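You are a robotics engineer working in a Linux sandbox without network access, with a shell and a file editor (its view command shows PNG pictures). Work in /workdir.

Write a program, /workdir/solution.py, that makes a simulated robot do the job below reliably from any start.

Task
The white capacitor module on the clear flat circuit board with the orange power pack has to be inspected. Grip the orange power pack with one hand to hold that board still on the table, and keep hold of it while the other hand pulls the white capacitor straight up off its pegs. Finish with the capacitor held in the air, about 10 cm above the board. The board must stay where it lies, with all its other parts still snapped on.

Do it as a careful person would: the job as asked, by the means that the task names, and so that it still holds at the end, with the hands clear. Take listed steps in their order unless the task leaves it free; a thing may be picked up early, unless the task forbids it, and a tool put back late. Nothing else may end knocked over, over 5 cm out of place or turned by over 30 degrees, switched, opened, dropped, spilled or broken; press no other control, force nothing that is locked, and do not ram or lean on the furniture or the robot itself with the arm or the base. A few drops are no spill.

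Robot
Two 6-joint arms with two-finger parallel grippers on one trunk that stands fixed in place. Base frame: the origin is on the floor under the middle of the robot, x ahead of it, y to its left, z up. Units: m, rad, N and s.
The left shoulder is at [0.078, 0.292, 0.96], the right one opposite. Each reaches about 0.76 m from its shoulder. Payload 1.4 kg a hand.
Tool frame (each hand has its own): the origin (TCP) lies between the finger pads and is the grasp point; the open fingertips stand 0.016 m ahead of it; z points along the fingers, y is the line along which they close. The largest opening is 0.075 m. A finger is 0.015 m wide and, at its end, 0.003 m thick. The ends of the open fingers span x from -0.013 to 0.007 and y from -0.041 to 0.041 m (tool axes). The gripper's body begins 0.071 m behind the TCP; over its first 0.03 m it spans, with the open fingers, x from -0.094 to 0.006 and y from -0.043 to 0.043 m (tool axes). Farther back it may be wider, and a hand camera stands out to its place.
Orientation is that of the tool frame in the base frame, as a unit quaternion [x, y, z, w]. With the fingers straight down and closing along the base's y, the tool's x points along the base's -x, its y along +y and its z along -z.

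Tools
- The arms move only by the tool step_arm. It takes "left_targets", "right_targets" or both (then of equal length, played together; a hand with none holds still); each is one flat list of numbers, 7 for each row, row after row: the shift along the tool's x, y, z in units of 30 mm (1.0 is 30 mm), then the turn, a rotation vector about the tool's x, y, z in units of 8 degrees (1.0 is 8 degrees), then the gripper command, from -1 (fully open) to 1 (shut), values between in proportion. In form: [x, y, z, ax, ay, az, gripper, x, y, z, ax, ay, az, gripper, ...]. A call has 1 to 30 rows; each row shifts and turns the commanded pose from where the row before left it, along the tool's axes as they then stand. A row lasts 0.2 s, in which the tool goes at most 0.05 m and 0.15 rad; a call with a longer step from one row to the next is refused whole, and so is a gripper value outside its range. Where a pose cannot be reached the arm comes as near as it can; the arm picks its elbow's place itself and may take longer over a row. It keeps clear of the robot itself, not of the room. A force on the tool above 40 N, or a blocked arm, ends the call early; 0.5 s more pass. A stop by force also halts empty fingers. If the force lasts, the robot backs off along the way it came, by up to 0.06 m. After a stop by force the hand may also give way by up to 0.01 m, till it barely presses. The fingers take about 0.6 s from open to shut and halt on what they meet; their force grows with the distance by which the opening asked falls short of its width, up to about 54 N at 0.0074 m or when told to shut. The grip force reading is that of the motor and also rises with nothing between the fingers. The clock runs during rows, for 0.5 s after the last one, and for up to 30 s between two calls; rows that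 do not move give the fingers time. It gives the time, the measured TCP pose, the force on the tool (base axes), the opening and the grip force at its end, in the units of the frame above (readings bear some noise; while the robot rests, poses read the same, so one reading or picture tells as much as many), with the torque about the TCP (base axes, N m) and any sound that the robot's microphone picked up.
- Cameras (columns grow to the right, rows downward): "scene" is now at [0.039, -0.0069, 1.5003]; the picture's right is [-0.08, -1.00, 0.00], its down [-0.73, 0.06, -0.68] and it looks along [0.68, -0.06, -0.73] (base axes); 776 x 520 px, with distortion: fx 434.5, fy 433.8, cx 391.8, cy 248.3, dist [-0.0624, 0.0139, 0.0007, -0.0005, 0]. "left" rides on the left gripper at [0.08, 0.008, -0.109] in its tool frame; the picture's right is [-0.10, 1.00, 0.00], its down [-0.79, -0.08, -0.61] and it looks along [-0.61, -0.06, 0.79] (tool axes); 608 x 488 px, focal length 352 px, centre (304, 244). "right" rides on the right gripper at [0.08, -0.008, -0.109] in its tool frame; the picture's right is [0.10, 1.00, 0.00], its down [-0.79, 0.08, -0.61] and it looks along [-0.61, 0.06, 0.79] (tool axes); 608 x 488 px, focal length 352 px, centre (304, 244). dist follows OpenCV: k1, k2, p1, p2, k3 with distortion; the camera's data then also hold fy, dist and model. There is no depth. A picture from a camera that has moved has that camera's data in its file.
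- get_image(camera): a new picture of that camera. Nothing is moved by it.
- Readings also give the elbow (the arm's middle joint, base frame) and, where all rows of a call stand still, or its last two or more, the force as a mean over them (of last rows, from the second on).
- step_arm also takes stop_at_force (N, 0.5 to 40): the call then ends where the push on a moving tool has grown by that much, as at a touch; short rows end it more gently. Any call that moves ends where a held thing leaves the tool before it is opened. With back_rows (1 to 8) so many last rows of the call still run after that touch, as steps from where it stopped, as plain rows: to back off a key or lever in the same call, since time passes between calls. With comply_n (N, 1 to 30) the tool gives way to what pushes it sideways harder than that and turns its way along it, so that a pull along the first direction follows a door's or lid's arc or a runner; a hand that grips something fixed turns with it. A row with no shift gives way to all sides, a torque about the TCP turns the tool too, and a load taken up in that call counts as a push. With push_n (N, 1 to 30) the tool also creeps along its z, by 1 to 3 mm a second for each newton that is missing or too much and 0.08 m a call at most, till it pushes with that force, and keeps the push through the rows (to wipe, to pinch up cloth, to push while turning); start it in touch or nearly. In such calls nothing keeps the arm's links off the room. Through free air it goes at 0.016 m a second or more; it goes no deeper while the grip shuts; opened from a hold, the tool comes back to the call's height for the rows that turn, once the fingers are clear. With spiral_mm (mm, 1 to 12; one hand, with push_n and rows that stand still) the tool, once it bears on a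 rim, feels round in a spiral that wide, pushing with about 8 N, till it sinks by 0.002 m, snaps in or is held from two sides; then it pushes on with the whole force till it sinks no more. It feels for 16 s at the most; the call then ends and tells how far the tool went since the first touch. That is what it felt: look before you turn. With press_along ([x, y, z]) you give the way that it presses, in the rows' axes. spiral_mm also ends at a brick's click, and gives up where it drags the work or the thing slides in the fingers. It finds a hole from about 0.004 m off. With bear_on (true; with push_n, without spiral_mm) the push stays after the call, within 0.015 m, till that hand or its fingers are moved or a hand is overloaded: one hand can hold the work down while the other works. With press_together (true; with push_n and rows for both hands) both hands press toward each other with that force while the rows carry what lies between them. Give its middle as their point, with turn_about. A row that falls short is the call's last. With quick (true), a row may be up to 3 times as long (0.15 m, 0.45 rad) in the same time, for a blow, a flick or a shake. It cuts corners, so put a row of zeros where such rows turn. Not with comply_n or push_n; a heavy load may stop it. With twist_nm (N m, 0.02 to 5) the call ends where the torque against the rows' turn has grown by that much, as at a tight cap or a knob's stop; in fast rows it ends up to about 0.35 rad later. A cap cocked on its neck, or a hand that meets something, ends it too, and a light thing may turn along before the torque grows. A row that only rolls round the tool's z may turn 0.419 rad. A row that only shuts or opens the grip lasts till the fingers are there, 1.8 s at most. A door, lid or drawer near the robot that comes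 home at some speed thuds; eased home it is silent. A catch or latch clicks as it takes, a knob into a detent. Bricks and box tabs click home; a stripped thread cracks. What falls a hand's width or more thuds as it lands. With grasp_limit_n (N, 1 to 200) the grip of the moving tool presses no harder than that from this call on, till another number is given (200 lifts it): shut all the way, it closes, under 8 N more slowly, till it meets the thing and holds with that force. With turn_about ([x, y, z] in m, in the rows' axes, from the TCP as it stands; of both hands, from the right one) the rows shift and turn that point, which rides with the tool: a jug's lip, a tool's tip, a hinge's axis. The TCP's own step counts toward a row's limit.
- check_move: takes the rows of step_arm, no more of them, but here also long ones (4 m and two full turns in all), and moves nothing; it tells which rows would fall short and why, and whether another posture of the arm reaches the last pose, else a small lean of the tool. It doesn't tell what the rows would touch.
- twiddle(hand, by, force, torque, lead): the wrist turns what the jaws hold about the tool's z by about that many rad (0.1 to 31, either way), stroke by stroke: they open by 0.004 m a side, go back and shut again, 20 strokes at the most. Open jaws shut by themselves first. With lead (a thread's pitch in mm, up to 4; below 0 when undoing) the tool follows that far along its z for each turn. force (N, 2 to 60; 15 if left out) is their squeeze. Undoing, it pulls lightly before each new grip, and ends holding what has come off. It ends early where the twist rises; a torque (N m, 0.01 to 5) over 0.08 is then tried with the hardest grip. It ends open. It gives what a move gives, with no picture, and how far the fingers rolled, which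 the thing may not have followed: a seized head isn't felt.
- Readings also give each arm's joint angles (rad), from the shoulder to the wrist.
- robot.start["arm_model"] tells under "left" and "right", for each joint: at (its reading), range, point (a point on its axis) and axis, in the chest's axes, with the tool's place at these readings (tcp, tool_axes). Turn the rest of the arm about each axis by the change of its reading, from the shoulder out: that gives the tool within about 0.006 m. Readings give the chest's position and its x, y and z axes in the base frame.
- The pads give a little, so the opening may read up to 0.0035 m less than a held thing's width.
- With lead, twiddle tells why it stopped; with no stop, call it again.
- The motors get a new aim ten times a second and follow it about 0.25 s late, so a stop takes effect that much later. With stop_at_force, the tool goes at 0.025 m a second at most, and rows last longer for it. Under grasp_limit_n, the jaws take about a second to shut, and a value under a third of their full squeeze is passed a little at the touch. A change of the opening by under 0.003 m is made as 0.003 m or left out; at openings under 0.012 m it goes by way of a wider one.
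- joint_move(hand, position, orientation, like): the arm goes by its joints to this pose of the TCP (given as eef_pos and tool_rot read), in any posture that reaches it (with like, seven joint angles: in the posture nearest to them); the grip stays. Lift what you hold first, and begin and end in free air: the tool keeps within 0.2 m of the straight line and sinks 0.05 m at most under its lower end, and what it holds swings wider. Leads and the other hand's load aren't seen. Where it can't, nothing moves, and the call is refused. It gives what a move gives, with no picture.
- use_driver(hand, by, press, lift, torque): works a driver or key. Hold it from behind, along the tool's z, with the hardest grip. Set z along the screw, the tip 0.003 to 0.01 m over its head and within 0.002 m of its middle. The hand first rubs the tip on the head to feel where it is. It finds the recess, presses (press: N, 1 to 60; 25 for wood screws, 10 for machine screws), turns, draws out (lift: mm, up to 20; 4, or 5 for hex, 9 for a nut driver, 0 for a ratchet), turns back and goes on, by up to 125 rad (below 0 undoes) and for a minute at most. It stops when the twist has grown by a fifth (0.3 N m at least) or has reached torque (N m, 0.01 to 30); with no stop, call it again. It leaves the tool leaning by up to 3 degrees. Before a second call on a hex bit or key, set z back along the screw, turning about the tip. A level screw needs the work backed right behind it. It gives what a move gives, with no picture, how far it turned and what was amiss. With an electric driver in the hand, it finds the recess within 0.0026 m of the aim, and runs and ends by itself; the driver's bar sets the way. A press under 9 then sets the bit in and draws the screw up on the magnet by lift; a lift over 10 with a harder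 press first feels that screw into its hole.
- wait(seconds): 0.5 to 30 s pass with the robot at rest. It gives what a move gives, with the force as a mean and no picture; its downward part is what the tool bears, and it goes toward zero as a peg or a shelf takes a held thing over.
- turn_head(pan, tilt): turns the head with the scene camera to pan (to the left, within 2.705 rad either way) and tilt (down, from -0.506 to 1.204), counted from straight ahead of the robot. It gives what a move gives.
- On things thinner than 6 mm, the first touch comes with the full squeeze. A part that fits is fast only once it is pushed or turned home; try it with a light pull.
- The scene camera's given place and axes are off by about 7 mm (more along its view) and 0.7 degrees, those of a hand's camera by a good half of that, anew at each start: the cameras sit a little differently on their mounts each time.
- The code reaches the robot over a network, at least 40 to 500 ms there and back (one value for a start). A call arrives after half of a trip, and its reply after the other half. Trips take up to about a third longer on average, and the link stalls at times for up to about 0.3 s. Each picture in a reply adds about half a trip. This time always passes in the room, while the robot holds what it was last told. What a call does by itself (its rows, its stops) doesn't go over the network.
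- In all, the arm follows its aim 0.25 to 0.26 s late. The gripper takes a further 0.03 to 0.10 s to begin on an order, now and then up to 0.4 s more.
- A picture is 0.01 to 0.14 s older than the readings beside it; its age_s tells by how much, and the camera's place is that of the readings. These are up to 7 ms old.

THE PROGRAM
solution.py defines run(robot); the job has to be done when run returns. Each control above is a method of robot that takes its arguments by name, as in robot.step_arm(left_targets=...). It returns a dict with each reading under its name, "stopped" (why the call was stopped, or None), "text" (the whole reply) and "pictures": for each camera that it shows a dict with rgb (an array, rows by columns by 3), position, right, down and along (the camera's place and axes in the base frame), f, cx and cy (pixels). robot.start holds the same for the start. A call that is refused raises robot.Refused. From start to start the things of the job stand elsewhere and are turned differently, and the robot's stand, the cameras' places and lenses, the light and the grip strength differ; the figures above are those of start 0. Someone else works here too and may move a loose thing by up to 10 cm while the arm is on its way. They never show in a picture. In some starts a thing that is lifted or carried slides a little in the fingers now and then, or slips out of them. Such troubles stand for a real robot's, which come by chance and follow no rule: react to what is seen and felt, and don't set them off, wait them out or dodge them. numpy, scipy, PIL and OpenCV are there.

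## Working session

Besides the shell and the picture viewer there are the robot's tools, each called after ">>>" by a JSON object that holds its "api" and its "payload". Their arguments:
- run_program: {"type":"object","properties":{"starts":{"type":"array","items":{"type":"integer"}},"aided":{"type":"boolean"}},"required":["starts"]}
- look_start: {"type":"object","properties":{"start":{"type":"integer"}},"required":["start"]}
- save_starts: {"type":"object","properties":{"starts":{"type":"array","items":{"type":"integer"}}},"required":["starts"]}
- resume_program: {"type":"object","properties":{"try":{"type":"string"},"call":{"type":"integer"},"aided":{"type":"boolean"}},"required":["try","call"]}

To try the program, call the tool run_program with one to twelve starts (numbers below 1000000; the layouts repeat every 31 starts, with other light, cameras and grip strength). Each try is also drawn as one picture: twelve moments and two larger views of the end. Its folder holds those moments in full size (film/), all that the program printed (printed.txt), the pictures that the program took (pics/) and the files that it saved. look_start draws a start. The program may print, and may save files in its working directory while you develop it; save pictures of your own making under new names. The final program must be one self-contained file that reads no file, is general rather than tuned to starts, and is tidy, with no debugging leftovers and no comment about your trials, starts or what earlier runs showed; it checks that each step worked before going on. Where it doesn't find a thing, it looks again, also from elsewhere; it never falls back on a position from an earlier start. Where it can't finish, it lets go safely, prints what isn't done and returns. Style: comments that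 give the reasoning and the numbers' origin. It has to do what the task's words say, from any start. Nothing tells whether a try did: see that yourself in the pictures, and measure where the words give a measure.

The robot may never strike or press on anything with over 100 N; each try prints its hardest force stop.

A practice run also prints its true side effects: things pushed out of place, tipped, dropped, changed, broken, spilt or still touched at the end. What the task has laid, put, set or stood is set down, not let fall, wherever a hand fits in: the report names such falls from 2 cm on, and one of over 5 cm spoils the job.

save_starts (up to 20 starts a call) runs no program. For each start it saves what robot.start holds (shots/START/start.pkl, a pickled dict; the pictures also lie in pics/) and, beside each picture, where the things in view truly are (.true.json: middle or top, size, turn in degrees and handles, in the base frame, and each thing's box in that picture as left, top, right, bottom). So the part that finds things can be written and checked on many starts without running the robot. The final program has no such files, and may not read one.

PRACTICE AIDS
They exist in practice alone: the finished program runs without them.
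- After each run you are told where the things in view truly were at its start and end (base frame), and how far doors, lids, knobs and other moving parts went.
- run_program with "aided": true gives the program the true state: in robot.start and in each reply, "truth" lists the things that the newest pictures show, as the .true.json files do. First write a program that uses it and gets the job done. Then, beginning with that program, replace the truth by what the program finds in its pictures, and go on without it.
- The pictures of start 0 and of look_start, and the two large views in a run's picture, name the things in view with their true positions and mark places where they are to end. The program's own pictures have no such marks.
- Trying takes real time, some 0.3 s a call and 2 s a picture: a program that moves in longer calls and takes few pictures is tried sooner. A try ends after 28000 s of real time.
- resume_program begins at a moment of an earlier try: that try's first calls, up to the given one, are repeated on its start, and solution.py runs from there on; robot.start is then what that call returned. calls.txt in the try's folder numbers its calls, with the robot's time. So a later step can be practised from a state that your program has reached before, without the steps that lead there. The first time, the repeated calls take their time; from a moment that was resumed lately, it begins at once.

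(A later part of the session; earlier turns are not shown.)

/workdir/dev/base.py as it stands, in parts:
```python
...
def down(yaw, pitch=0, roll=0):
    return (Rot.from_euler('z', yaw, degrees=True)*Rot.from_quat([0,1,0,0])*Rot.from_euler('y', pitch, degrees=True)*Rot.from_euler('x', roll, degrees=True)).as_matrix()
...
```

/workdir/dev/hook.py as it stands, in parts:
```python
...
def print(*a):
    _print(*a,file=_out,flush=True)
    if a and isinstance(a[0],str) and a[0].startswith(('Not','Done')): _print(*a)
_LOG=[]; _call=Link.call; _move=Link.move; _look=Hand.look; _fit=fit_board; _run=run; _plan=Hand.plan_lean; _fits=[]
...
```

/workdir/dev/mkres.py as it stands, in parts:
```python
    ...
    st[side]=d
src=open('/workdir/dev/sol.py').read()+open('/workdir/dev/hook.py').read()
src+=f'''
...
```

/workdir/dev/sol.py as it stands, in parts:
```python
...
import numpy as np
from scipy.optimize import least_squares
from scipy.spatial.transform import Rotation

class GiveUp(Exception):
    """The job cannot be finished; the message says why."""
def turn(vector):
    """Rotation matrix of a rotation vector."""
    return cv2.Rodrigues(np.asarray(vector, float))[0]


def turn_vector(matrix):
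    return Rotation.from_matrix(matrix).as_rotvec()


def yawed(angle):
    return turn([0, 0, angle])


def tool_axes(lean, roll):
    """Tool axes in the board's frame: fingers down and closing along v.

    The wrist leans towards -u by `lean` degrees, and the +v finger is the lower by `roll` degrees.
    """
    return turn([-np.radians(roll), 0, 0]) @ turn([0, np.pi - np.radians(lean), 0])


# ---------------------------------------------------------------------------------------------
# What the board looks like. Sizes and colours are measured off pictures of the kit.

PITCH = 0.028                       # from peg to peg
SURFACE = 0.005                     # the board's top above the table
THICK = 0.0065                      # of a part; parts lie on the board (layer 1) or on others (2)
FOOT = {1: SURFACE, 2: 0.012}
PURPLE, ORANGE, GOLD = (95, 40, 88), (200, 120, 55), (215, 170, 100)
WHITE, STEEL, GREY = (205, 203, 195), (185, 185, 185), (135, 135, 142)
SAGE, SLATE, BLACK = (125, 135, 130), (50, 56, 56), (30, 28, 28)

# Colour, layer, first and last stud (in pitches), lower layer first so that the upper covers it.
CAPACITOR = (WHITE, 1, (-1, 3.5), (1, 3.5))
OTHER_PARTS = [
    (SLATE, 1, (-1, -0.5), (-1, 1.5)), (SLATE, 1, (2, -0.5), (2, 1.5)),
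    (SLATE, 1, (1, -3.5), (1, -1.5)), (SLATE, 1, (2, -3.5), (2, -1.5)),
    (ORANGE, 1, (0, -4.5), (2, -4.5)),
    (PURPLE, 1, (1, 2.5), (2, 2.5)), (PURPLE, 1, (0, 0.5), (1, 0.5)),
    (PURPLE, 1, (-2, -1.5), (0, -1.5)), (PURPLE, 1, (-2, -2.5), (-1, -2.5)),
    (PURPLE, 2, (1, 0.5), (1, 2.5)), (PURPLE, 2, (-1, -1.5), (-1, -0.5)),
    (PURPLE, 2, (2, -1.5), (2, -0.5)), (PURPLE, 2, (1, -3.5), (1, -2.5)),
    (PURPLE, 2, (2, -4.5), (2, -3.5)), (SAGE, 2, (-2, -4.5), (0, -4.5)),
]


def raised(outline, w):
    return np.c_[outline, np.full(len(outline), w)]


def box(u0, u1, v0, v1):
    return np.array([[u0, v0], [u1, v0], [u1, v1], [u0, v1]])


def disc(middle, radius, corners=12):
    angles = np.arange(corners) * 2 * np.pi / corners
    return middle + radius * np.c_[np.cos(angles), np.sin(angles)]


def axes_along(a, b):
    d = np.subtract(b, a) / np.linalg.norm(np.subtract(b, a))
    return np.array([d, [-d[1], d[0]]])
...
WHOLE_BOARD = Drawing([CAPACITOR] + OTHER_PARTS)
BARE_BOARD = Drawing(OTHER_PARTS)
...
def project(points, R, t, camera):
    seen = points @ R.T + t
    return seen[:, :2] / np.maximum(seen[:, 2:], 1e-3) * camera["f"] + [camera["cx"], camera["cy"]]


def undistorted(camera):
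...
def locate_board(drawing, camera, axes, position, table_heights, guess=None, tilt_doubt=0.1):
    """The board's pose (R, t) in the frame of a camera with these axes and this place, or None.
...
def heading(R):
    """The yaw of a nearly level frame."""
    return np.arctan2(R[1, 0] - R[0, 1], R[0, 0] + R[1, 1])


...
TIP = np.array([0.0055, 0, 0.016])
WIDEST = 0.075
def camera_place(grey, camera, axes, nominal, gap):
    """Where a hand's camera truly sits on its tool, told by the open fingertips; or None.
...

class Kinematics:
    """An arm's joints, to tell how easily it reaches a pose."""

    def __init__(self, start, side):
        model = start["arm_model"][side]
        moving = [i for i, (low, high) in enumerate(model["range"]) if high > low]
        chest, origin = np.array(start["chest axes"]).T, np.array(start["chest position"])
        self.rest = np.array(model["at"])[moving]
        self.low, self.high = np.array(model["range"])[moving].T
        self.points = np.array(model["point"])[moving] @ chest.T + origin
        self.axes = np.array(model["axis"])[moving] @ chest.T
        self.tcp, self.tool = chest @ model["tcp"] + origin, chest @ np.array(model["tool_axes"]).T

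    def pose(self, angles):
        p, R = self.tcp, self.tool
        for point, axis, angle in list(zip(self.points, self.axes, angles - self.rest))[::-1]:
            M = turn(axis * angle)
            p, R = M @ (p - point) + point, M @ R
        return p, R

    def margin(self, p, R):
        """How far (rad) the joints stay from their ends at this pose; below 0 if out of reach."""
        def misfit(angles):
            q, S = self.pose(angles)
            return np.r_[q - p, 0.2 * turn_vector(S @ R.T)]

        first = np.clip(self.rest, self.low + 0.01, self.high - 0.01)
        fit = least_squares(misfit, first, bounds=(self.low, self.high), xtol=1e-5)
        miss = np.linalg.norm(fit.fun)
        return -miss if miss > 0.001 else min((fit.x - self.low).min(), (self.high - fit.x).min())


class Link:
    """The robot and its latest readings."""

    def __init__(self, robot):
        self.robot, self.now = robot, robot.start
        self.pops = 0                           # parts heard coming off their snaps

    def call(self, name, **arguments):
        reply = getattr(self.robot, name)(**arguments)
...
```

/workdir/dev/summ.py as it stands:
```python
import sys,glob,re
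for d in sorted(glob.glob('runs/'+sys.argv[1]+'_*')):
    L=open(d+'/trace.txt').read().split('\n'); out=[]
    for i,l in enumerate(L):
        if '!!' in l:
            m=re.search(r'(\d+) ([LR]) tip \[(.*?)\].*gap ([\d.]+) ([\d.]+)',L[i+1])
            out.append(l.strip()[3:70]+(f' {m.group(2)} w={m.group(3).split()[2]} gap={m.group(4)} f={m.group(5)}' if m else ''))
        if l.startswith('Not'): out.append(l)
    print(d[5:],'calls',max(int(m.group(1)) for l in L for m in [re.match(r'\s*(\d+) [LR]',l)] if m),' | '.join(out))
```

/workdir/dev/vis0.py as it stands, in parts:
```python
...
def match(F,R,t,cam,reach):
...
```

```bash
cd /workdir && cp dev/sol.py dev/sol_v1.py && python3 - <<'E'
s=open('dev/sol.py').read()
head=s[:s.index('# ---------------------------------------------------------------------------------------------\n# The arms')]
arms=s[s.index('# ---------------------------------------------------------------------------------------------\n# The arms'):s.index('class Kinematics:')]
head=head.replace("from scipy.optimize import least_squares\n","from scipy.optimize import least_squares, minimize\n")
head=head.rstrip('\n')+'''


# ---------------------------------------------------------------------------------------------
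# Finding the capacitor after it has slipped out of the fingers

class Lookalike:
    """The capacitor's printed top as a camera saw it on its pegs, to know it again elsewhere.

    A view is (camera, R, t), with R, t taking the board's frame to the camera's.
    """
    SIZE = (75, 21)                 # in cells of 1 mm: the top face without its cut corners' tips

    def __init__(self, view, top):
        self.pattern = self.patch(view, top, 0.0, self.SIZE)

    @staticmethod
    def patch(view, middle, swing, size):
        """The brightness over a level rectangle that is turned by `swing` on the board."""
        camera, R, t = view
        xs, ys = ((np.arange(cells) - (cells - 1) / 2) * 0.001 for cells in size)
        grid = raised(np.stack(np.meshgrid(xs, ys), -1).reshape(-1, 2), 0)
        pixels = project(middle + grid @ yawed(swing).T, R, t, camera)
        pixels = pixels.reshape(len(ys), len(xs), 2).astype(np.float32)
        grey = cv2.cvtColor(camera["rgb"], cv2.COLOR_RGB2GRAY).astype(np.float32)
        plan = cv2.remap(grey, pixels, None, cv2.INTER_LINEAR, borderMode=cv2.BORDER_REPLICATE)
        return cv2.GaussianBlur(plan, (0, 0), 0.7)

    def best_near(self, view, middle, swing, reach):
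        """The best likeness within `reach` cells of a place, where it is, and the swing."""
        plan = self.patch(view, middle, swing, np.add(self.SIZE, 2 * reach))
        _, best, _, cell = cv2.minMaxLoc(cv2.matchTemplate(plan, self.pattern, cv2.TM_CCOEFF_NORMED))
        return best, middle + yawed(swing) @ np.r_[np.subtract(cell, reach) * 0.001, 0], swing

    def find(self, view, near):
        """The middle of its top and its swing (within a quarter turn), or None."""
        # It may lie on the table, on the board or on other parts.
        heights = (THICK, SURFACE + THICK, FOOT[2] + THICK)
        _, top, swing = max((self.best_near(view, np.r_[near[:2], w], swing, 130)
                             for w in heights for swing in np.radians(np.arange(0, 360, 4))),
                            key=lambda match: match[0])
        first = np.r_[top, swing]
        fit = minimize(lambda x: -self.best_near(view, x[:3], x[3], 0)[0], first, method="Nelder-Mead",
                       options={"initial_simplex": first + np.diag([0.001, 0.001, 0.003, 0.03, 0])[:, :4]})
        if -fit.fun < 0.6:
            return None
        return fit.x[:3], (fit.x[3] + np.pi / 2) % np.pi - np.pi / 2


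'''
rest='''class Kinematics:
    """An arm's joints, to tell how easily it reaches a pose."""
    ELBOW, STRAIGHTEST = 2, 0.25    # the robot straightens its elbow no further than this (rad)
    # Room wanted before each joint's end (rad). Most for the elbow: near full stretch the soft arm
    # sags and jumps by centimetres.
    ROOM = np.array([0.4, 0.4, 0.55, 0.4, 0.4, 0.4])

    def __init__(self, start, side):
        model = start["arm_model"][side]
        moving = [i for i, (low, high) in enumerate(model["range"]) if high > low]
        chest, origin = np.array(start["chest axes"]).T, np.array(start["chest position"])
        self.rest = np.array(model["at"])[moving]
        self.low, self.high = np.array(model["range"])[moving].T
        self.low[self.ELBOW] = self.STRAIGHTEST
        self.points = np.array(model["point"])[moving] @ chest.T + origin
        self.axes = np.array(model["axis"])[moving] @ chest.T
        self.tcp, self.tool = chest @ model["tcp"] + origin, chest @ np.array(model["tool_axes"]).T

    def pose(self, angles):
        p, R = self.tcp, self.tool
        for point, axis, angle in list(zip(self.points, self.axes, angles - self.rest))[::-1]:
            M = turn(axis * angle)
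            p, R = M @ (p - point) + point, M @ R
        return p, R

    def ease(self, p, R):
        """The share of the wanted room that the joints have at this pose.

        For a pose out of reach it is negative, and tells the metres that are missing.
        """
        def misfit(angles):
            q, S = self.pose(angles)
            return np.r_[q - p, 0.2 * turn_vector(S @ R.T)]

        first = np.clip(self.rest, self.low + 0.01, self.high - 0.01)
        fit = least_squares(misfit, first, bounds=(self.low, self.high), xtol=1e-5)
        miss = np.linalg.norm(fit.fun)
        room = np.minimum(fit.x - self.low, self.high - fit.x)
        return -miss if miss > 0.001 else (room / self.ROOM).min()


class Link:
    """The robot and its latest readings."""

    def __init__(self, robot):
        self.robot, self.now = robot, robot.start
        self.unsnapped = 0          # parts heard coming off their snaps, less those going back on

    def call(self, name, **arguments):
        try:
            reply = getattr(self.robot, name)(**arguments)
        except self.robot.Refused as refusal:
            raise GiveUp(f"the robot refused {name}: {refusal}") from refusal
        for line in reply["text"].splitlines():
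            if line.startswith("heard"):
                self.unsnapped += line.count("pop") - line.count("snap")
        if "left_eef_pos" in reply:
            self.now = reply
        return reply

    def picture(self, camera):
        return undistorted(self.call("get_image", camera=camera)["pictures"][camera])

    def move(self, goals, step=0.03, rest=0, **options):
        """Send hands ({hand: pose}) straight to these poses, `step` a row, then rest some rows.

        Returns whether the move ran to its end.
        """
        count = min(max(hand.rows_needed(*goal, step) for hand, goal in goals.items()), 30 - rest)
        rows = {hand.side + "_targets": hand.rows(*goal, count) + [0, 0, 0, 0, 0, 0, hand.grip] * rest
                for hand, goal in goals.items()}
        reply = self.call("step_arm", **rows, **options)
        done = not reply["stopped"] and "out of reach" not in reply["text"]
        for hand, goal in goals.items():
            hand.command = goal if done else hand.pose()
        return done


class Hand:
    """One hand, with its own idea of where the board lies in terms of its readings."""

    def __init__(self, link, side, roll=0):
        self.link, self.side = link, side
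        self.arm = Kinematics(link.robot.start, side)
        self.home = self.command = self.pose()
        self.grip = -1.0
        self.origin, self.yaw = None, None      # the board's
        self.view = None                        # the last picture, with the board's pose in it
        self.sag = np.eye(3)                    # turns the tool's axes as read into the true ones
        self.lean, self.roll = None, roll       # degrees, as in tool_axes
        self.swing = 0.0                        # rad about the vertical, from closing along v
        camera = link.now["pictures"].get(side) or link.picture(side)
        p, R = self.pose()
        self.camera_axes = R.T @ np.c_[camera["right"], camera["down"], camera["along"]]
        self.given_place, self.camera_place = R.T @ (camera["position"] - p), None
        self.brightest = camera["rgb"].mean(2).astype(np.float32)

    def pose(self):
        now = self.link.now
        return (np.array(now[self.side + "_eef_pos"]),
                Rotation.from_quat(now[self.side + "_tool_rot"]).as_matrix())

    def gap(self):
        return self.link.now[self.side + "_finger_gap"]

    def holds(self, gaps):
        """Whether the fingers are shut on something of this width."""
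        return self.grip == 1 and gaps[0] < self.gap() < gaps[1]

    def tip(self):
        """Where the fingertips are on the board."""
        p, R = self.pose()
        return yawed(self.yaw).T @ (p - self.origin + self.sag @ R @ TIP)

    def is_at(self, tip, tolerance):
        """Whether the fingertips are within `tolerance` of a place: across, along the grip, up."""
        return bool((np.abs((self.tip() - tip) @ yawed(self.swing)) < tolerance).all())

    def goal(self, tip, lean=None):
        """The readings that put the fingertips at this place on the board."""
        R = yawed(self.yaw + self.swing) @ tool_axes(lean or self.lean, self.roll)
        return self.origin + yawed(self.yaw) @ tip - R @ TIP, self.sag.T @ R

    def plan_lean(self, *tips):
        """Lean the hand as little as lets it reach these places with room in every joint.

        Beyond 40 degrees the camera would come down on the things on the table.
        """
        ease = {}
        for lean in range(14, 41, 2):
            ease[lean] = min(self.arm.ease(*self.goal(tip, lean)) for tip in tips)
            if ease[lean] >= 1:
                break
        self.lean = max(ease, key=ease.get)
        if ease[self.lean] < -0.02:             # more than the board's place can be in doubt
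            raise GiveUp(f"the board lies beyond the {self.side} arm's reach")

    def rows_needed(self, p, R, step):
        p0, R0 = self.command
        angle = np.linalg.norm(turn_vector(R0.T @ R))
        return int(np.ceil(max(np.linalg.norm(p - p0) / step, angle / 0.12, 1)))   # 0.15 allowed

    def rows(self, p, R, count):
        p0, R0 = self.command
        twist, rows = turn_vector(R0.T @ R) / count, []
        for _ in range(count):
            rows += [*(R0.T @ (p - p0) / count / 0.03), *(np.degrees(twist) / 8), self.grip]
            R0 = R0 @ turn(twist)
        return [float(number) for number in rows]

    def move(self, goal, **options):
        return self.link.move({self: goal}, **options)

    def shift(self, rise, **options):
        return self.move((self.command[0] + [0, 0, rise], self.command[1]), **options)

    def press(self, floor, depth):
        """Bear down at height `floor` by commanding the fingertips `depth` below it.

        Friction takes up the first 7 mm; each millimetre beyond gives about a third of a newton.
        """
        lag = self.pose()[0][2] - self.command[0][2]
        return self.shift(lag + min(floor - self.tip()[2], 0) - depth, step=0.002)

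    def rise(self, height, step):
        """Go straight up after having come down.

        Each joint trails its command by its own friction, and the slackest would set off first and
        pull the hand sideways. So the command first goes as far above the hand as it was below.
        """
        (p, R), (commanded, axes) = self.pose(), self.command
        return (self.move((2 * p - commanded, R @ axes.T @ R), step=0.004)
                and self.shift(height, step=step))

    def settle(self, tip, tolerance, step=0.01, tries=6):
        """Bring the fingertips within `tolerance` of a place on the board.

        Friction holds the joints short of their command, so the command is moved on by what is
        still missing; by less of it in later tries, since a joint that breaks loose overshoots.
        """
        p, R = self.goal(tip)
        for gain in [1, 1] + [0.7] * (tries - 2):
            if self.is_at(tip, tolerance):
                return True
            at, axes = self.pose()
            missing, twist = p - at, turn(gain * turn_vector(R @ axes.T))
            near = np.linalg.norm(missing) < 0.008
            if not self.move((self.command[0] + gain * missing, twist @ self.command[1]),
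                             step=0.002 if near else step, rest=1):
                return False
        return self.is_at(tip, tolerance)

    def open(self, gap):
        if self.grip == 1 or abs(self.gap() - gap) > 0.003:     # the least change that is made
            self.grip = 1 - 2 * gap / WIDEST
            self.move(self.command, rest=2)

    def squeeze(self, *forces):
        """Shut with each force in turn. Weak fingers centre the soft arm without shoving."""
        for force in forces:
            rest, self.grip = (3 if self.grip == 1 else 8), 1.0
            self.move(self.command, rest=rest, grasp_limit_n=force)

    def calibrate(self):
        """Find the camera's true place from the open fingers; False if they don't stand out."""
        camera = self.link.picture(self.side)
        # The fingers stay put in the picture while the background moves, so the brightest value
        # of each pixel so far shows them dark on a clean ground.
        self.brightest = np.maximum(self.brightest, camera["rgb"].mean(2).astype(np.float32))
        self.camera_place = camera_place(self.brightest, camera, self.camera_axes,
                                         self.given_place, self.gap())
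        return self.camera_place is not None

    def look(self, drawing=WHOLE_BOARD, tilt_doubt=0.1):
        """Take the board's place from a new picture; False if the board isn't in it."""
        camera = self.link.picture(self.side)
        # The arm creeps on after a move, so its readings are taken from the picture's own data.
        read = np.c_[camera["right"], camera["down"], camera["along"]] @ self.camera_axes.T
        p = camera["position"] - read @ self.given_place
        self.link.now = {**self.link.now, self.side + "_eef_pos": p,
                         self.side + "_tool_rot": Rotation.from_matrix(read).as_quat()}
        read = self.pose()[1]
        true = self.sag @ read
        found = locate_board(drawing, camera, true @ self.camera_axes, p + true @ self.camera_place,
                             [self.origin[2]], (self.origin, self.yaw), tilt_doubt)
        if found is None:
            return False
        R, t = found
        self.view = (camera, R, t)
        tool = R.T @ self.camera_axes.T                     # the tool's axes and place on the board
        tcp = -R.T @ t - tool @ self.camera_place
        # The board lies level, so whatever tilt it seems to have is the arm's error.
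        self.yaw = heading(read @ tool.T)
        self.origin = p - yawed(self.yaw) @ tcp
        self.sag = yawed(self.yaw) @ tool @ read.T
        return True


# ---------------------------------------------------------------------------------------------
# The job

# The pack is taken by the end walls of its housing, half way up, and far enough towards +u for
# the leaning fingers to pass behind its lead.
PACK = np.array([-0.075, -0.087, 0.0175])
# These walls slope unequally (24 and 13 degrees), so a level grip would lever the pack off its
# snaps. With the +v finger the lower, the squeeze bears that end down instead.
PACK_ROLL = 8
PACK_OPENING = 0.064                # housing 0.055 long; any wider and a finger meets its stud
PACK_GAP = (0.045, 0.058)           # what the housing reads between the fingers, from top to foot

# The capacitor is taken across its middle, between its two snaps, with the tips on the board.
CAP_TOP = np.array([0, 3.5 * PITCH, SURFACE + THICK])
CAP_OPENING = 0.036                 # module 0.022 wide; the next pegs stand 0.028 from its middle
CAP_WIDTH, CAP_GAP = 0.022, (0.017, 0.026)
LIFT = np.array([0, 0, 0.10])
HOVER = np.array([-0.015, 0, 0.085])    # above the lead's arch (0.065), and a wide view


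def above(place, height):
    return np.array([place[0], place[1], height])


def capacitor_grip(top, swing=0.0, along=0.0):
    """Where the tips close on a capacitor: their corner 4 mm short of its middle, 2.5 mm up."""
    return top + yawed(swing) @ [along - 0.004, 0, 0.0025 - THICK]


CAP = capacitor_grip(CAP_TOP)


class Job:
    def __init__(self, robot):
        self.link = Link(robot)
        self.holder, self.puller = Hand(self.link, "right", PACK_ROLL), Hand(self.link, "left")
        self.hands = (self.holder, self.puller)
        self.lookalike = None
        self.taken_from = CAP

    def find_board(self):
        """Find the board with the head camera; if need be look again, with the arms aside."""
        for view in (None, (0, 0.9), (0.5, 0.9), (-0.5, 0.9), (0, 0.6), (0, 1.15)):
            if view:
                self.link.move({hand: (np.array([0.25, y, hand.home[0][2]]), hand.home[1])
                                for hand, y in ((self.holder, -0.35), (self.puller, 0.35))})
                self.link.call("turn_head", pan=view[0], tilt=view[1])
            camera = self.link.picture("scene")
            axes = np.c_[camera["right"], camera["down"], camera["along"]]
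            # Any table that the arms can work on; the fit then tells its height by the board's size.
            found = locate_board(WHOLE_BOARD, camera, axes, camera["position"],
                                 np.arange(0.68, 0.93, 0.04), tilt_doubt=0.03)
            if found:
                for hand in self.hands:
                    hand.origin = camera["position"] + axes @ found[1]
                    hand.yaw = heading(axes @ found[0])
                return
        raise GiveUp("the board with the orange power pack is nowhere to be seen")

    def calibrate(self):
        """Stop beside the board, where each camera sees its fingertips against the bare table."""
        waiting = {self.holder: np.array([-0.12, -0.21, 0.12]), self.puller: np.array([-0.04, 0.21, 0.12])}
        for offset in ([0, 0, 0], [0.02, 0.04, 0.02], [0, -0.04, 0.04], [0.02, 0.08, 0], [0, -0.08, 0.06]):
            goals = {}
            for hand, place in waiting.items():
                place = place + np.multiply(offset, [1, np.sign(place[1]), 1])
                hand.plan_lean(place)
                goals[hand] = hand.goal(place)
            self.link.move(goals)
            waiting = {hand: place for hand, place in waiting.items() if not hand.calibrate()}
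            if not waiting:
                return
        raise GiveUp("a hand's camera does not show its fingertips")

    def hover(self):
        """Bring both hands over their parts, following the board if it has been moved."""
        for _ in range(5):
            self.holder.plan_lean(PACK, PACK + HOVER)
            self.puller.plan_lean(CAP, CAP + LIFT)
            self.link.move({self.holder: self.holder.goal(PACK + HOVER),
                            self.puller: self.puller.goal(CAP + HOVER)}, rest=2)
            seeing = [hand for hand in self.hands if hand.look()]
            if not seeing:
                self.find_board()
                continue
            for hand in self.hands:
                if hand not in seeing:
                    hand.origin, hand.yaw = seeing[0].origin, seeing[0].yaw
            if len(seeing) == 2 and self.holder.is_at(PACK + HOVER, 0.025):
                self.holder.plan_lean(PACK, above(PACK, 0.055))
                self.puller.plan_lean(CAP, CAP + LIFT)
                return
        raise GiveUp("the hands' cameras get no steady view of the board")

    def descend(self, hand, place, opening, tolerance, looking=True):
        """Lower the open fingers round a part, looking twice on the way."""
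        if not hand.move(hand.goal(above(place, 0.055)), step=0.01, rest=2):
            return False
        for height, slack in ((0.055, 0.006), (0.032, 0.003)):
            hand.settle(above(place, height), [2 * slack, slack, 2 * slack], step=0.005, tries=3)
            # Between two looks the readings drift by a few millimetres; more means the board moved.
            before = hand.tip()
            if looking and not (hand.look(tilt_doubt=0.01) and hand.is_at(before, 0.01)):
                return False
            if not hand.is_at(above(place, height), 4 * slack):
                return False
            hand.open(opening)
        return hand.settle(place, tolerance, step=0.004, tries=8)

    def back_off(self, hand, opening):
        """Open a little and rise clear of the parts."""
        if hand.gap() < opening:
            hand.open(opening)
        if hand.tip()[2] < 0.04:
            hand.rise(0.03, step=0.005)
        clear = above(hand.tip(), 0.1) + [HOVER[0], 0, 0]
        hand.plan_lean(clear)
        hand.move(hand.goal(clear), step=0.01)

    def hold_pack(self):
        hand, unsnapped = self.holder, self.link.unsnapped
        for _ in range(4):
            self.hover()
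            if self.descend(hand, PACK, PACK_OPENING, [0.003, 0.0015, 0.002]):
                hand.squeeze(10)
                if hand.holds(PACK_GAP):
                    # Some 3 N down pin the board to the table; 20 N of grip leave the snaps a margin.
                    hand.press(hand.tip()[2], 0.016)
                    hand.squeeze(20)
            if self.link.unsnapped > unsnapped:
                raise GiveUp("the power pack has come off its snaps, so it cannot hold the board")
            if hand.holds(PACK_GAP) and hand.look(tilt_doubt=0.01) and hand.is_at(PACK, 0.008):
                return
            self.back_off(hand, PACK_OPENING)
        raise GiveUp("the power pack could not be gripped")

    def release_pack(self):
        if self.holder.grip == 1:
            self.back_off(self.holder, PACK_OPENING)

    def grip_on_pegs(self):
        """With the board held, shut the other hand on the capacitor; False if that fails."""
        hand = self.puller
        hand.swing = 0.0
        if not self.holder.holds(PACK_GAP):
            self.release_pack()
            self.hold_pack()
        if not hand.look():
            return False
        self.lookalike = self.lookalike or Lookalike(hand.view, CAP_TOP)
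        hand.plan_lean(CAP, CAP + LIFT)
        if not self.descend(hand, CAP, CAP_OPENING, [0.003, 0.001, 0.0025]):
            return False
        # Both pads touch before either presses, so that the module isn't pushed sideways.
        hand.open(CAP_WIDTH)
        hand.press(SURFACE, 0.012)
        hand.squeeze(6, 20, 200)
        return hand.holds(CAP_GAP) and hand.is_at(CAP, 0.006) and self.holder.holds(PACK_GAP)

    def grip_loose(self, top, swing, along):
        """Shut the hand on a capacitor that lies loose; False if that fails."""
        hand, place = self.puller, capacitor_grip(top, swing, along)
        self.release_pack()
        hand.swing = swing
        hand.plan_lean(place, CAP + LIFT)
        hand.move(hand.goal(place + HOVER), step=0.02)
        # Where it lies the board may be out of sight, so the readings serve for these few
        # centimetres; the fingers draw a loose part to their middle.
        if not self.descend(hand, place, CAP_OPENING + 0.004, [0.004, 0.002, 0.003], looking=False):
            return False
        hand.press(top[2] - THICK, 0.008)
        hand.squeeze(6, 20, 200)
        return hand.holds(CAP_GAP)

    def find_capacitor(self):
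        """Look for the capacitor from over its pegs, then from higher up and from either side."""
        hand = self.puller
        hand.swing = 0.0
        hand.open(WIDEST)
        for offset in ([0, 0, 0], [-0.03, 0, 0.05], [-0.02, 0.06, 0.03], [-0.06, -0.02, 0.02], [0.03, 0.02, 0.02]):
            hand.plan_lean(CAP + HOVER + offset)
            hand.move(hand.goal(CAP + HOVER + offset), step=0.02, rest=2)
            found = hand.look(BARE_BOARD) and self.lookalike.find(hand.view, CAP_TOP + offset)
            if found:
                return found
        raise GiveUp("the capacitor slipped out of the fingers and is nowhere to be seen")

    def lift(self):
        """Pull the capacitor straight up to its height; False if it doesn't come along."""
        hand = self.puller
        self.taken_from = hand.tip()
        hand.rise(0.02, step=0.003)
        # The tips are now 20 mm above the board, unless the board has come up with them.
        if hand.holds(CAP_GAP) and hand.look(BARE_BOARD, 0.01) and hand.tip()[2] < self.taken_from[2] + 0.008:
            return False
        straight_up = above(self.taken_from, SURFACE + LIFT[2])
        over_board = np.clip(straight_up, [-0.07, -0.11, 0], [0.07, 0.11, 1])
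        for place in (straight_up, over_board):
            if not hand.holds(CAP_GAP):
                return False
            hand.settle(place, [0.006, 0.006, 0.004])
            hand.look(BARE_BOARD, 0.01)
        return hand.holds(CAP_GAP) and hand.is_at(over_board, [0.03, 0.03, 0.012])

    def release_capacitor(self):
        """Set down what the hand holds where it was taken from, and go clear."""
        hand = self.puller
        if hand.holds(CAP_GAP) and hand.tip()[2] > self.taken_from[2] + 0.005:
            hand.settle(self.taken_from + [0, 0, 0.02], 0.003)
            hand.settle(self.taken_from, 0.003, step=0.003, tries=3)
        self.back_off(hand, CAP_OPENING)

    def work(self):
        self.find_board()
        self.calibrate()
        self.hold_pack()
        loose = None
        for along in (0, 0, 0.008, -0.008, 0):      # elsewhere along it, should a peg be in the way
            if (self.grip_loose(*loose, along) if loose else self.grip_on_pegs()) and self.lift():
                self.release_pack()
                if self.puller.holds(CAP_GAP):
                    return
            self.release_capacitor()
            if self.lookalike:
                top, swing = self.find_capacitor()
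                on_pegs = np.linalg.norm(top - CAP_TOP) < 0.003 and abs(swing) < 0.05
                loose = None if on_pegs else (top, swing)
        raise GiveUp("the capacitor could not be gripped and lifted")

    def let_go(self):
        """Leave everything lying and both hands clear of the board."""
        if self.puller.view:
            self.release_capacitor()
        if self.holder.view:
            self.back_off(self.holder, PACK_OPENING)


def run(robot):
    job = Job(robot)
    try:
        job.work()
    except GiveUp as reason:
        print(f"Not done: the capacitor is not held up for inspection, because {reason}.")
        try:
            job.let_go()
        except GiveUp as trouble:
            print(f"The hands could not be taken clear: {trouble}.")
    else:
        if job.link.unsnapped > 1:
            print("Not done: another part was heard coming off its snaps, too.")
        print("The capacitor is held 10 cm above the board.")
'''
open('dev/sol.py','w').write(head+arms+rest)
E
sed -i 's/_plan(self,\*a,\*\*k); print(.   lean.,self.side,self.lean)/&/' dev/hook.py
sed -i "s/a\[0\].startswith(('Not','Done'))/a[0].startswith(('Not','The'))/" dev/hook.py
cat dev/sol.py dev/hook.py > solution.py && python3 -c "import solution" && echo ok
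```

```text
ok
```

>>> {"api": "run_program", "payload": {"starts": [60,61,62,63,64,84]}}

```text
start 60: the program ran to its end; ended at 69 s after 41 calls; force stops 0; side effects: none; picture: runs/030_start60/film.png
truly, at the start (base frame, m): power pack middle [0.508, -0.066, 0.816], turned 20.0 degrees; capacitor module middle [0.506, 0.142, 0.81], turned 20.0 degrees; tapped resistor middle [0.509, 0.054, 0.81], turned 20.0 degrees; upper medium link middle [0.552, 0.099, 0.817], turned 20.0 degrees; short link middle [0.556, 0.13, 0.81], turned 20.0 degrees; short link middle [0.523, 0.014, 0.817], turned 20.0 degrees; short link middle [0.548, 0.068, 0.81], turned 20.0 degrees; jack plug middle [0.491, -0.05, 0.835], turned 20.0 degrees; circuit board middle [0.54, 0.05, 0.804], turned 20.0 degrees; lower medium link middle [0.528, 0.001, 0.81], turned 20.0 degrees; lead middle [0.488, -0.085, 0.843]; short link middle [0.524, -0.03, 0.81], turned 20.0 degrees; tapped resistor middle [0.588, 0.082, 0.81], turned 20.0 degrees; short link middle [0.602, 0.043, 0.817], turned 20.0 degrees; tapped resistor middle [0.59, -0.006, 0.81], turned 20.0 degrees; main switch middle [0.554, -0.079, 0.824], slid to 0.0 (shut 0.0, open 0.006)
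truly, at the end (base frame, m): power pack middle [0.509, -0.065, 0.816], turned 20.0 degrees; capacitor module middle [0.507, 0.143, 0.91], turned 20.0 degrees; lead middle [0.488, -0.084, 0.843]; jack plug middle [0.491, -0.049, 0.835], turned 20.0 degrees; main switch middle [0.554, -0.078, 0.824], slid to 0.0 (shut 0.0, open 0.006); short link middle [0.525, -0.029, 0.81], turned 20.0 degrees; slide switch module middle [0.557, -0.077, 0.817], turned 20.0 degrees; lower medium link middle [0.528, 0.002, 0.81], turned 20.0 degrees; short link middle [0.524, 0.015, 0.817], turned 20.0 degrees; upper medium link middle [0.552, 0.1, 0.817], turned 20.0 degrees; short link middle [0.556, 0.131, 0.81], turned 20.0 degrees; short link middle [0.549, 0.069, 0.81], turned 20.0 degrees; tapped resistor middle [0.509, 0.055, 0.81], turned 20.0 degrees; short link middle [0.595, -0.018, 0.817], turned 20.0 degrees; tapped resistor middle [0.591, -0.005, 0.81], turned 20.0 degrees; tapped resistor middle [0.588, 0.083, 0.81], turned 20.0 degrees
truly, parts that move: main switch slides from 0 (shut) to 6 (open) mm: 0 at the start, 0 to 0 on the way, 0 at the end
The capacitor is held 10 cm above the board.

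start 61: the program ran to its end; ended at 69 s after 46 calls; force stops 0; side effects: none; picture: runs/030_start61/film.png
truly, at the start (base frame, m): power pack middle [0.508, -0.116, 0.816], turned 20.0 degrees; capacitor module middle [0.506, 0.092, 0.81], turned 20.0 degrees; tapped resistor middle [0.509, 0.004, 0.81], turned 20.0 degrees; short link middle [0.556, 0.08, 0.81], turned 20.0 degrees; upper medium link middle [0.552, 0.049, 0.817], turned 20.0 degrees; short link middle [0.548, 0.018, 0.81], turned 20.0 degrees; short link middle [0.523, -0.036, 0.817], turned 20.0 degrees; circuit board middle [0.54, 0.0, 0.804], turned 20.0 degrees; jack plug middle [0.491, -0.1, 0.835], turned 20.0 degrees; lower medium link middle [0.528, -0.049, 0.81], turned 20.0 degrees; tapped resistor middle [0.588, 0.032, 0.81], turned 20.0 degrees; lead middle [0.488, -0.135, 0.843]; short link middle [0.524, -0.08, 0.81], turned 20.0 degrees; short link middle [0.602, -0.007, 0.817], turned 20.0 degrees; tapped resistor middle [0.59, -0.056, 0.81], turned 20.0 degrees; short link middle [0.595, -0.069, 0.817], turned 20.0 degrees
truly, at the end (base frame, m): power pack middle [0.509, -0.116, 0.816], turned 20.0 degrees; capacitor module middle [0.508, 0.09, 0.912], turned 20.0 degrees; lead middle [0.489, -0.135, 0.843]; jack plug middle [0.491, -0.1, 0.835], turned 20.0 degrees; short link middle [0.525, -0.08, 0.81], turned 20.0 degrees; main switch middle [0.555, -0.129, 0.824], slid to 0.0 (shut 0.0, open 0.006); slide switch module middle [0.558, -0.128, 0.817], turned 20.0 degrees; upper medium link middle [0.552, 0.049, 0.817], turned 20.0 degrees; short link middle [0.524, -0.036, 0.817], turned 20.0 degrees; lower medium link middle [0.529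, -0.049, 0.81], turned 20.0 degrees; short link middle [0.556, 0.08, 0.81], turned 20.0 degrees; short link middle [0.549, 0.018, 0.81], turned 20.0 degrees; tapped resistor middle [0.509, 0.004, 0.81], turned 20.0 degrees; short link middle [0.596, -0.069, 0.817], turned 20.0 degrees; tapped resistor middle [0.588, 0.032, 0.81], turned 20.0 degrees; circuit board middle [0.541, 0.0, 0.804], turned 20.0 degrees
truly, parts that move: main switch slides from 0 (shut) to 6 (open) mm: 0 at the start, 0 to 0 on the way, 0 at the end
The capacitor is held 10 cm above the board.

start 62: the program ran to its end; ended at 85 s after 50 calls; force stops 0; side effects: none; picture: runs/030_start62/film.png
truly, at the start (base frame, m): power pack middle [0.508, -0.066, 0.816], turned 20.0 degrees; capacitor module middle [0.506, 0.142, 0.81], turned 20.0 degrees; tapped resistor middle [0.509, 0.054, 0.81], turned 20.0 degrees; upper medium link middle [0.552, 0.099, 0.817], turned 20.0 degrees; short link middle [0.523, 0.014, 0.817], turned 20.0 degrees; jack plug middle [0.491, -0.05, 0.835], turned 20.0 degrees; short link middle [0.556, 0.13, 0.81], turned 20.0 degrees; short link middle [0.548, 0.068, 0.81], turned 20.0 degrees; circuit board middle [0.54, 0.05, 0.804], turned 20.0 degrees; lower medium link middle [0.528, 0.001, 0.81], turned 20.0 degrees; lead middle [0.488, -0.085, 0.843]; short link middle [0.524, -0.03, 0.81], turned 20.0 degrees; tapped resistor middle [0.588, 0.082, 0.81], turned 20.0 degrees; short link middle [0.602, 0.043, 0.817], turned 20.0 degrees; tapped resistor middle [0.59, -0.006, 0.81], turned 20.0 degrees; short link middle [0.595, -0.019, 0.817], turned 20.0 degrees
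truly, at the end (base frame, m): power pack middle [0.509, -0.066, 0.816], turned 20.0 degrees; capacitor module middle [0.507, 0.142, 0.91], turned 20.0 degrees; lead middle [0.489, -0.085, 0.843]; jack plug middle [0.491, -0.05, 0.835], turned 20.0 degrees; short link middle [0.525, -0.03, 0.81], turned 20.0 degrees; main switch middle [0.555, -0.079, 0.824], slid to 0.0 (shut 0.0, open 0.006); slide switch module middle [0.558, -0.078, 0.817], turned 20.0 degrees; upper medium link middle [0.552, 0.099, 0.817], turned 20.0 degrees; short link middle [0.556, 0.13, 0.81], turned 20.0 degrees; short link middle [0.524, 0.014, 0.817], turned 20.0 degrees; lower medium link middle [0.529, 0.001, 0.81], turned 20.0 degrees; short link middle [0.549, 0.068, 0.81], turned 20.0 degrees; tapped resistor middle [0.51, 0.054, 0.81], turned 20.0 degrees; short link middle [0.596, -0.019, 0.817], turned 20.0 degrees; tapped resistor middle [0.588, 0.083, 0.81], turned 20.0 degrees; circuit board middle [0.541, 0.05, 0.804], turned 20.0 degrees
truly, parts that move: main switch slides from 0 (shut) to 6 (open) mm: 0 at the start, 0 to 0 on the way, 0 at the end
The capacitor is held 10 cm above the board.

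start 63: the program ran to its end; ended at 77 s after 44 calls; force stops 0; side effects: none; picture: runs/030_start63/film.png
truly, at the start (base frame, m): power pack middle [0.508, -0.016, 0.816], turned 20.0 degrees; capacitor module middle [0.506, 0.192, 0.81], turned 20.0 degrees; tapped resistor middle [0.509, 0.104, 0.81], turned 20.0 degrees; jack plug middle [0.491, 0.0, 0.835], turned 20.0 degrees; short link middle [0.523, 0.064, 0.817], turned 20.0 degrees; upper medium link middle [0.552, 0.149, 0.817], turned 20.0 degrees; lead middle [0.488, -0.035, 0.843]; short link middle [0.548, 0.118, 0.81], turned 20.0 degrees; circuit board middle [0.54, 0.1, 0.804], turned 20.0 degrees; lower medium link middle [0.528, 0.051, 0.81], turned 20.0 degrees; short link middle [0.556, 0.18, 0.81], turned 20.0 degrees; short link middle [0.524, 0.02, 0.81], turned 20.0 degrees; tapped resistor middle [0.588, 0.132, 0.81], turned 20.0 degrees; short link middle [0.602, 0.093, 0.817], turned 20.0 degrees; main switch middle [0.554, -0.029, 0.824], slid to 0.0 (shut 0.0, open 0.006); tapped resistor middle [0.59, 0.044, 0.81], turned 20.0 degrees
truly, at the end (base frame, m): power pack middle [0.509, -0.017, 0.816], turned 20.0 degrees; capacitor module middle [0.509, 0.19, 0.912], turned 20.0 degrees; lead middle [0.489, -0.036, 0.843]; jack plug middle [0.492, 0.0, 0.835], turned 20.0 degrees; main switch middle [0.555, -0.029, 0.824], slid to 0.0 (shut 0.0, open 0.006); short link middle [0.525, 0.02, 0.81], turned 20.0 degrees; slide switch module middle [0.558, -0.028, 0.817], turned 20.0 degrees; upper medium link middle [0.552, 0.149, 0.817], turned 20.0 degrees; short link middle [0.556, 0.18, 0.81], turned 20.0 degrees; lower medium link middle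 [0.529, 0.051, 0.81], turned 20.0 degrees; short link middle [0.524, 0.064, 0.817], turned 20.0 degrees; short link middle [0.549, 0.118, 0.81], turned 20.0 degrees; tapped resistor middle [0.51, 0.103, 0.81], turned 20.0 degrees; short link middle [0.596, 0.031, 0.817], turned 20.0 degrees; tapped resistor middle [0.588, 0.132, 0.81], turned 20.0 degrees; circuit board middle [0.541, 0.1, 0.804], turned 20.0 degrees
truly, parts that move: main switch slides from 0 (shut) to 6 (open) mm: 0 at the start, 0 to 0 on the way, 0 at the end
The capacitor is held 10 cm above the board.

start 64: the program ran to its end; ended at 62 s after 40 calls; force stops 0; side effects: none; picture: runs/030_start64/film.png
truly, at the start (base frame, m): power pack middle [0.508, -0.066, 0.816], turned 20.0 degrees; capacitor module middle [0.506, 0.142, 0.81], turned 20.0 degrees; lead middle [0.488, -0.085, 0.843]; jack plug middle [0.491, -0.05, 0.835], turned 20.0 degrees; tapped resistor middle [0.509, 0.054, 0.81], turned 20.0 degrees; short link middle [0.524, -0.03, 0.81], turned 20.0 degrees; short link middle [0.523, 0.014, 0.817], turned 20.0 degrees; main switch middle [0.554, -0.079, 0.824], slid to 0.0 (shut 0.0, open 0.006); lower medium link middle [0.528, 0.001, 0.81], turned 20.0 degrees; slide switch module middle [0.557, -0.078, 0.817], turned 20.0 degrees; upper medium link middle [0.552, 0.099, 0.817], turned 20.0 degrees; short link middle [0.548, 0.068, 0.81], turned 20.0 degrees; circuit board middle [0.54, 0.05, 0.804], turned 20.0 degrees; short link middle [0.556, 0.13, 0.81], turned 20.0 degrees; tapped resistor middle [0.588, 0.082, 0.81], turned 20.0 degrees; short link middle [0.595, -0.019, 0.817], turned 20.0 degrees
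truly, at the end (base frame, m): power pack middle [0.511, -0.069, 0.816], turned 20.0 degrees; capacitor module middle [0.505, 0.141, 0.91], turned 20.0 degrees; lead middle [0.491, -0.088, 0.843]; jack plug middle [0.493, -0.052, 0.835], turned 20.0 degrees; short link middle [0.527, -0.032, 0.81], turned 20.0 degrees; main switch middle [0.557, -0.081, 0.824], slid to 0.0 (shut 0.0, open 0.006); slide switch module middle [0.56, -0.08, 0.817], turned 20.0 degrees; short link middle [0.525, 0.012, 0.817], turned 20.0 degrees; lower medium link middle [0.53, -0.001, 0.81], turned 20.0 degrees; upper medium link middle [0.553, 0.097, 0.817], turned 20.0 degrees; short link middle [0.557, 0.128, 0.81], turned 20.0 degrees; short link middle [0.55, 0.066, 0.81], turned 20.0 degrees; tapped resistor middle [0.511, 0.051, 0.81], turned 20.0 degrees; short link middle [0.597, -0.021, 0.817], turned 20.0 degrees; tapped resistor middle [0.592, -0.008, 0.81], turned 20.0 degrees; tapped resistor middle [0.589, 0.081, 0.81], turned 20.0 degrees
truly, parts that move: main switch slides from 0 (shut) to 6 (open) mm: 0 at the start, 0 to 0 on the way, 0 at the end
The capacitor is held 10 cm above the board.

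start 84: the program ran to its end; ended at 69 s after 43 calls; force stops 0; side effects: none; picture: runs/030_start84/film.png
truly, at the start (base frame, m): power pack middle [0.558, -0.066, 0.816], turned 20.0 degrees; capacitor module middle [0.556, 0.142, 0.81], turned 20.0 degrees; tapped resistor middle [0.559, 0.054, 0.81], turned 20.0 degrees; jack plug middle [0.541, -0.05, 0.835], turned 20.0 degrees; upper medium link middle [0.602, 0.099, 0.817], turned 20.0 degrees; short link middle [0.573, 0.014, 0.817], turned 20.0 degrees; short link middle [0.606, 0.13, 0.81], turned 20.0 degrees; short link middle [0.598, 0.068, 0.81], turned 20.0 degrees; circuit board middle [0.59, 0.05, 0.804], turned 20.0 degrees; lower medium link middle [0.578, 0.001, 0.81], turned 20.0 degrees; lead middle [0.538, -0.085, 0.843]; short link middle [0.574, -0.03, 0.81], turned 20.0 degrees; tapped resistor middle [0.638, 0.082, 0.81], turned 20.0 degrees; short link middle [0.652, 0.043, 0.817], turned 20.0 degrees; main switch middle [0.604, -0.079, 0.824], slid to 0.0 (shut 0.0, open 0.006); tapped resistor middle [0.64, -0.006, 0.81], turned 20.0 degrees
truly, at the end (base frame, m): power pack middle [0.561, -0.067, 0.816], turned 20.0 degrees; capacitor module middle [0.558, 0.142, 0.912], turned 21.0 degrees; lead middle [0.54, -0.086, 0.843]; jack plug middle [0.543, -0.051, 0.835], turned 20.0 degrees; short link middle [0.576, -0.031, 0.81], turned 20.0 degrees; main switch middle [0.606, -0.08, 0.824], slid to 0.0 (shut 0.0, open 0.006); slide switch module middle [0.609, -0.079, 0.817], turned 20.0 degrees; lower medium link middle [0.58, 0.0, 0.81], turned 20.0 degrees; short link middle [0.575, 0.013, 0.817], turned 20.0 degrees; upper medium link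 middle [0.603, 0.098, 0.817], turned 20.0 degrees; short link middle [0.607, 0.13, 0.81], turned 20.0 degrees; short link middle [0.6, 0.067, 0.81], turned 20.0 degrees; tapped resistor middle [0.56, 0.053, 0.81], turned 20.0 degrees; short link middle [0.647, -0.02, 0.817], turned 20.0 degrees; tapped resistor middle [0.639, 0.082, 0.81], turned 20.0 degrees; tapped resistor middle [0.642, -0.007, 0.81], turned 20.0 degrees
truly, parts that move: main switch slides from 0 (shut) to 6 (open) mm: 0 at the start, 0 to 0 on the way, 0 at the end
The capacitor is held 10 cm above the board.
```

```bash
cd /workdir && python3 dev/summ.py 030; cut -c1-190 runs/030_start64/trace.txt | sed -n 5,60p
```

```text
030_start60 calls 41 32 ['heard: pop'] L w=25.1 gap=21.2 f=53.3
030_start61 calls 46 37 ['heard: pop'] L w=9.2 gap=21.2 f=51.0
030_start62 calls 50 36 ['heard: pop'] L w=4. gap=22.2 f=1.6
030_start63 calls 44 35 ['heard: pop'] L w=13.2 gap=21.0 f=55.0
030_start64 calls 40 30 ['heard: pop'] L w=10.2 gap=21.1 f=55.2
030_start84 calls 43 33 ['heard: pop'] L w=9.3 gap=21.2 f=51.4
   lean right 20
   lean left 20
5 R tip [-90.5 -84.9 101.8] lag [-1.2  1.6 -0.7] F [-6.7 -5.3 -2.3] gap 75.0 0.1  t 8.7
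5 L tip [-19.7  98.6  93.8] lag [-0.9  0.4  1.3] F [-4.7  2.2 -1.7] gap 75.0 0.1  t 8.7
   6 R look True [(0, 0.0), (41, 0.87), (41, 0.87), (8, 0.17)] cal [  79.5   -6.1 -106.2] tip [-85.3 -72.7 116.8] o [544.4  42.7 795.1] yaw 19.3 sag [ 1.1 -2.2 -0. ]
   7 L look True [(26, 0.9)] cal [ 75.9   3.8 -98.1] tip [-19.8 106.2 103.8] o [536.5  46.9 799.8] yaw 17.5 sag [-0.1  0.3 -0. ]
   lean right 18
   lean left 18
8 R tip [-76.  -85.9  61.6] lag [-1.5  0.6  6.6] F [-2.9 -0.5  0.5] gap 75.0 0.1  t 13.3
   9 R look True [(38, 0.83)] cal [  79.5   -6.1 -106.2] tip [-76.4 -85.6  60.7] o [545.4  42.4 795.9] yaw 19.1 sag [ 1.  -2.2 -0. ]
10 R tip [-77.1 -85.8  57.9] lag [-1.8  0.2  3.7] F [-5.1 -3.4 -0.7] gap 64.0 0.1  t 15.1
11 R tip [-72.2 -87.   37. ] lag [0.7 1.1 8.7] F [-0.3  0.4  1.7] gap 64.0 0.1  t 17.1
   12 R look True [(22, 0.48), (23, 0.5), (22, 0.48), (0, 0.0)] cal [  79.5   -6.1 -106.2] tip [-72.4 -87.2  37. ] o [545.6  42.6 795.7] yaw 19.2 sag [ 0.9 -2.2 -0. ]
13 R tip [-74.7 -88.2  17.8] lag [1.4 0.1 8.9] F [0.1 0.5 0.5] gap 64.0 0.1  t 20.7
14 R tip [-75.5 -87.7  13.9] lag [0.6 0.3 5. ] F [-5.5 -3.  -0.2] gap 54.5 12.1  t 23.6
15 R tip [-75.8 -87.2  13.7] lag [ 0.2  0.7 15.8] F [5.3 4.1 5. ] gap 54.5 12.7  t 25.4
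16 R tip [-75.8 -87.5  13.6] lag [ 0.3  0.4 15.7] F [3.9 1.6 5.3] gap 54.3 17.0  t 26.8
   17 R look True [(14, 0.3), (14, 0.3), (9, 0.2), (0, 0.0)] cal [  79.5   -6.1 -106.2] tip [-75.6 -87.2  13.4] o [545.1  42.4 795.8] yaw 19.6 sag [ 1.  -2.2 -0. ]
   18 L look True [(25, 0.86)] cal [ 75.9   3.8 -98.1] tip [-18.8 106.2 104.2] o [536.7  46.5 799.5] yaw 17.8 sag [-0.   0.3 -0. ]
   lean left 18
19 L tip [-5.5 97.8 60.6] lag [-1.5 -0.6  5.6] F [-3.4  0.6  0. ] gap 75.0 0.0  t 31.4
   20 L look True [(19, 0.79)] cal [ 75.9   3.8 -98.1] tip [-6.9 96.7 60.3] o [538.   48.3 799.6] yaw 18.0 sag [ 0.1  0.3 -0. ]
21 L tip [-6.5 96.3 60.4] lag [-1.1 -0.7  5.6] F [-0.6  1.   0.3] gap 36.0 0.0  t 33.3
22 L tip [-1.5 97.2 33.1] lag [ 1.5 -0.8  6.7] F [-0.4 -1.   2.6] gap 36.0 0.1  t 35.3
   23 L look True [(14, 0.67)] cal [ 75.9   3.8 -98.1] tip [-0.6 97.2 32.8] o [537.5  47.8 799.7] yaw 18.0 sag [-0.3  0.8 -0. ]
24 L tip [-3.5 97.7  7.8] lag [ 2.4 -0.9  6.7] F [ 1.5 -0.3  2.2] gap 36.0 0.1  t 37.8
25 L tip [-3.3 96.6  7.3] lag [ 2.9 -1.9  6.2] F [-1.   0.   2.1] gap 22.4 1.7  t 39.1
26 L tip [-2.5 97.5  5.3] lag [ 3.3 -0.7 12.3] F [ 2.8 -0.4  4.7] gap 22.4 2.0  t 40.7
27 L tip [-2.3 97.7  5.3] lag [ 3.4 -0.5 12.3] F [ 1.9 -1.2  4.7] gap 22.0 4.8  t 43.3
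28 L tip [-2.2 97.8  5.3] lag [ 3.5 -0.3 12.3] F [ 2.3 -2.1  4.7] gap 21.5 19.4  t 44.6
29 L tip [-2.4 97.6  5.3] lag [ 3.4 -0.6 12.3] F [ 1.4 -0.9  4.5] gap 21.1 55.3  t 46.0
   !! 30 ['heard: pop']
30 L tip [-0.2 96.8 10.2] lag [-1.2  0.5 -7.4] F [ 6.8 -4.  -1.9] gap 21.1 55.2  t 48.0
31 L tip [-3.  97.5 27.8] lag [-3.9  0.3 -9.8] F [ 1.8 -1.1 -2.4] gap 21.1 54.8  t 49.9
   32 L look True [(15, 0.79)] cal [ 75.9   3.8 -98.1] tip [-2.6 98.7 26.2] o [537.4  46.7 801.2] yaw 18.0 sag [-0.5  1.  -0. ]
33 L tip [  1.6  96.1 109.8] lag [ 0.2  0.5 -5.1] F [-3.1  1.9 -2.5] gap 21.1 54.9  t 52.6
34 L tip [ -3.3  98.8 104.2] lag [-0.9  1.4 -6. ] F [ 6.2 -1.6  0.9] gap 21.1 55.4  t 54.2
   35 L look True [(23, 0.85)] cal [ 75.9   3.8 -98.1] tip [ -2.6  98.7 104.6] o [536.6  46.1 800.6] yaw 17.8 sag [-0.2  0.7 -0. ]
   36 L look True [(24, 0.89)] cal [ 75.9   3.8 -98.1] tip [ -2.8  98.6 104.7] o [536.8  46.3 800.5] yaw 17.8 sag [-0.1  0.6 -0. ]
37 R tip [-73.5 -86.6  12.3] lag [ 2.1  1.4 14.4] F [-3.  -2.7  2.4] gap 64.4 0.0  t 56.0
38 R tip [-75.1 -87.2  15.5] lag [ -3.3  -2.5 -11.2] F [-2.7 -2.1 -1.7] gap 64.4 0.1  t 58.2
39 R tip [-72.8 -86.2  46.3] lag [ -1.5  -0.8 -10.4] F [-0.2  0.6 -2.1] gap 64.4 0.1  t 60.1
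   lean right 20
40 R tip [-88.  -86.9  91.2] lag [ 0.3 -0.6 -8.8] F [ 0.8  0.1 -1.4] gap 64.4 0.0  t 61.7
The capacitor is held 10 cm above the board.
```

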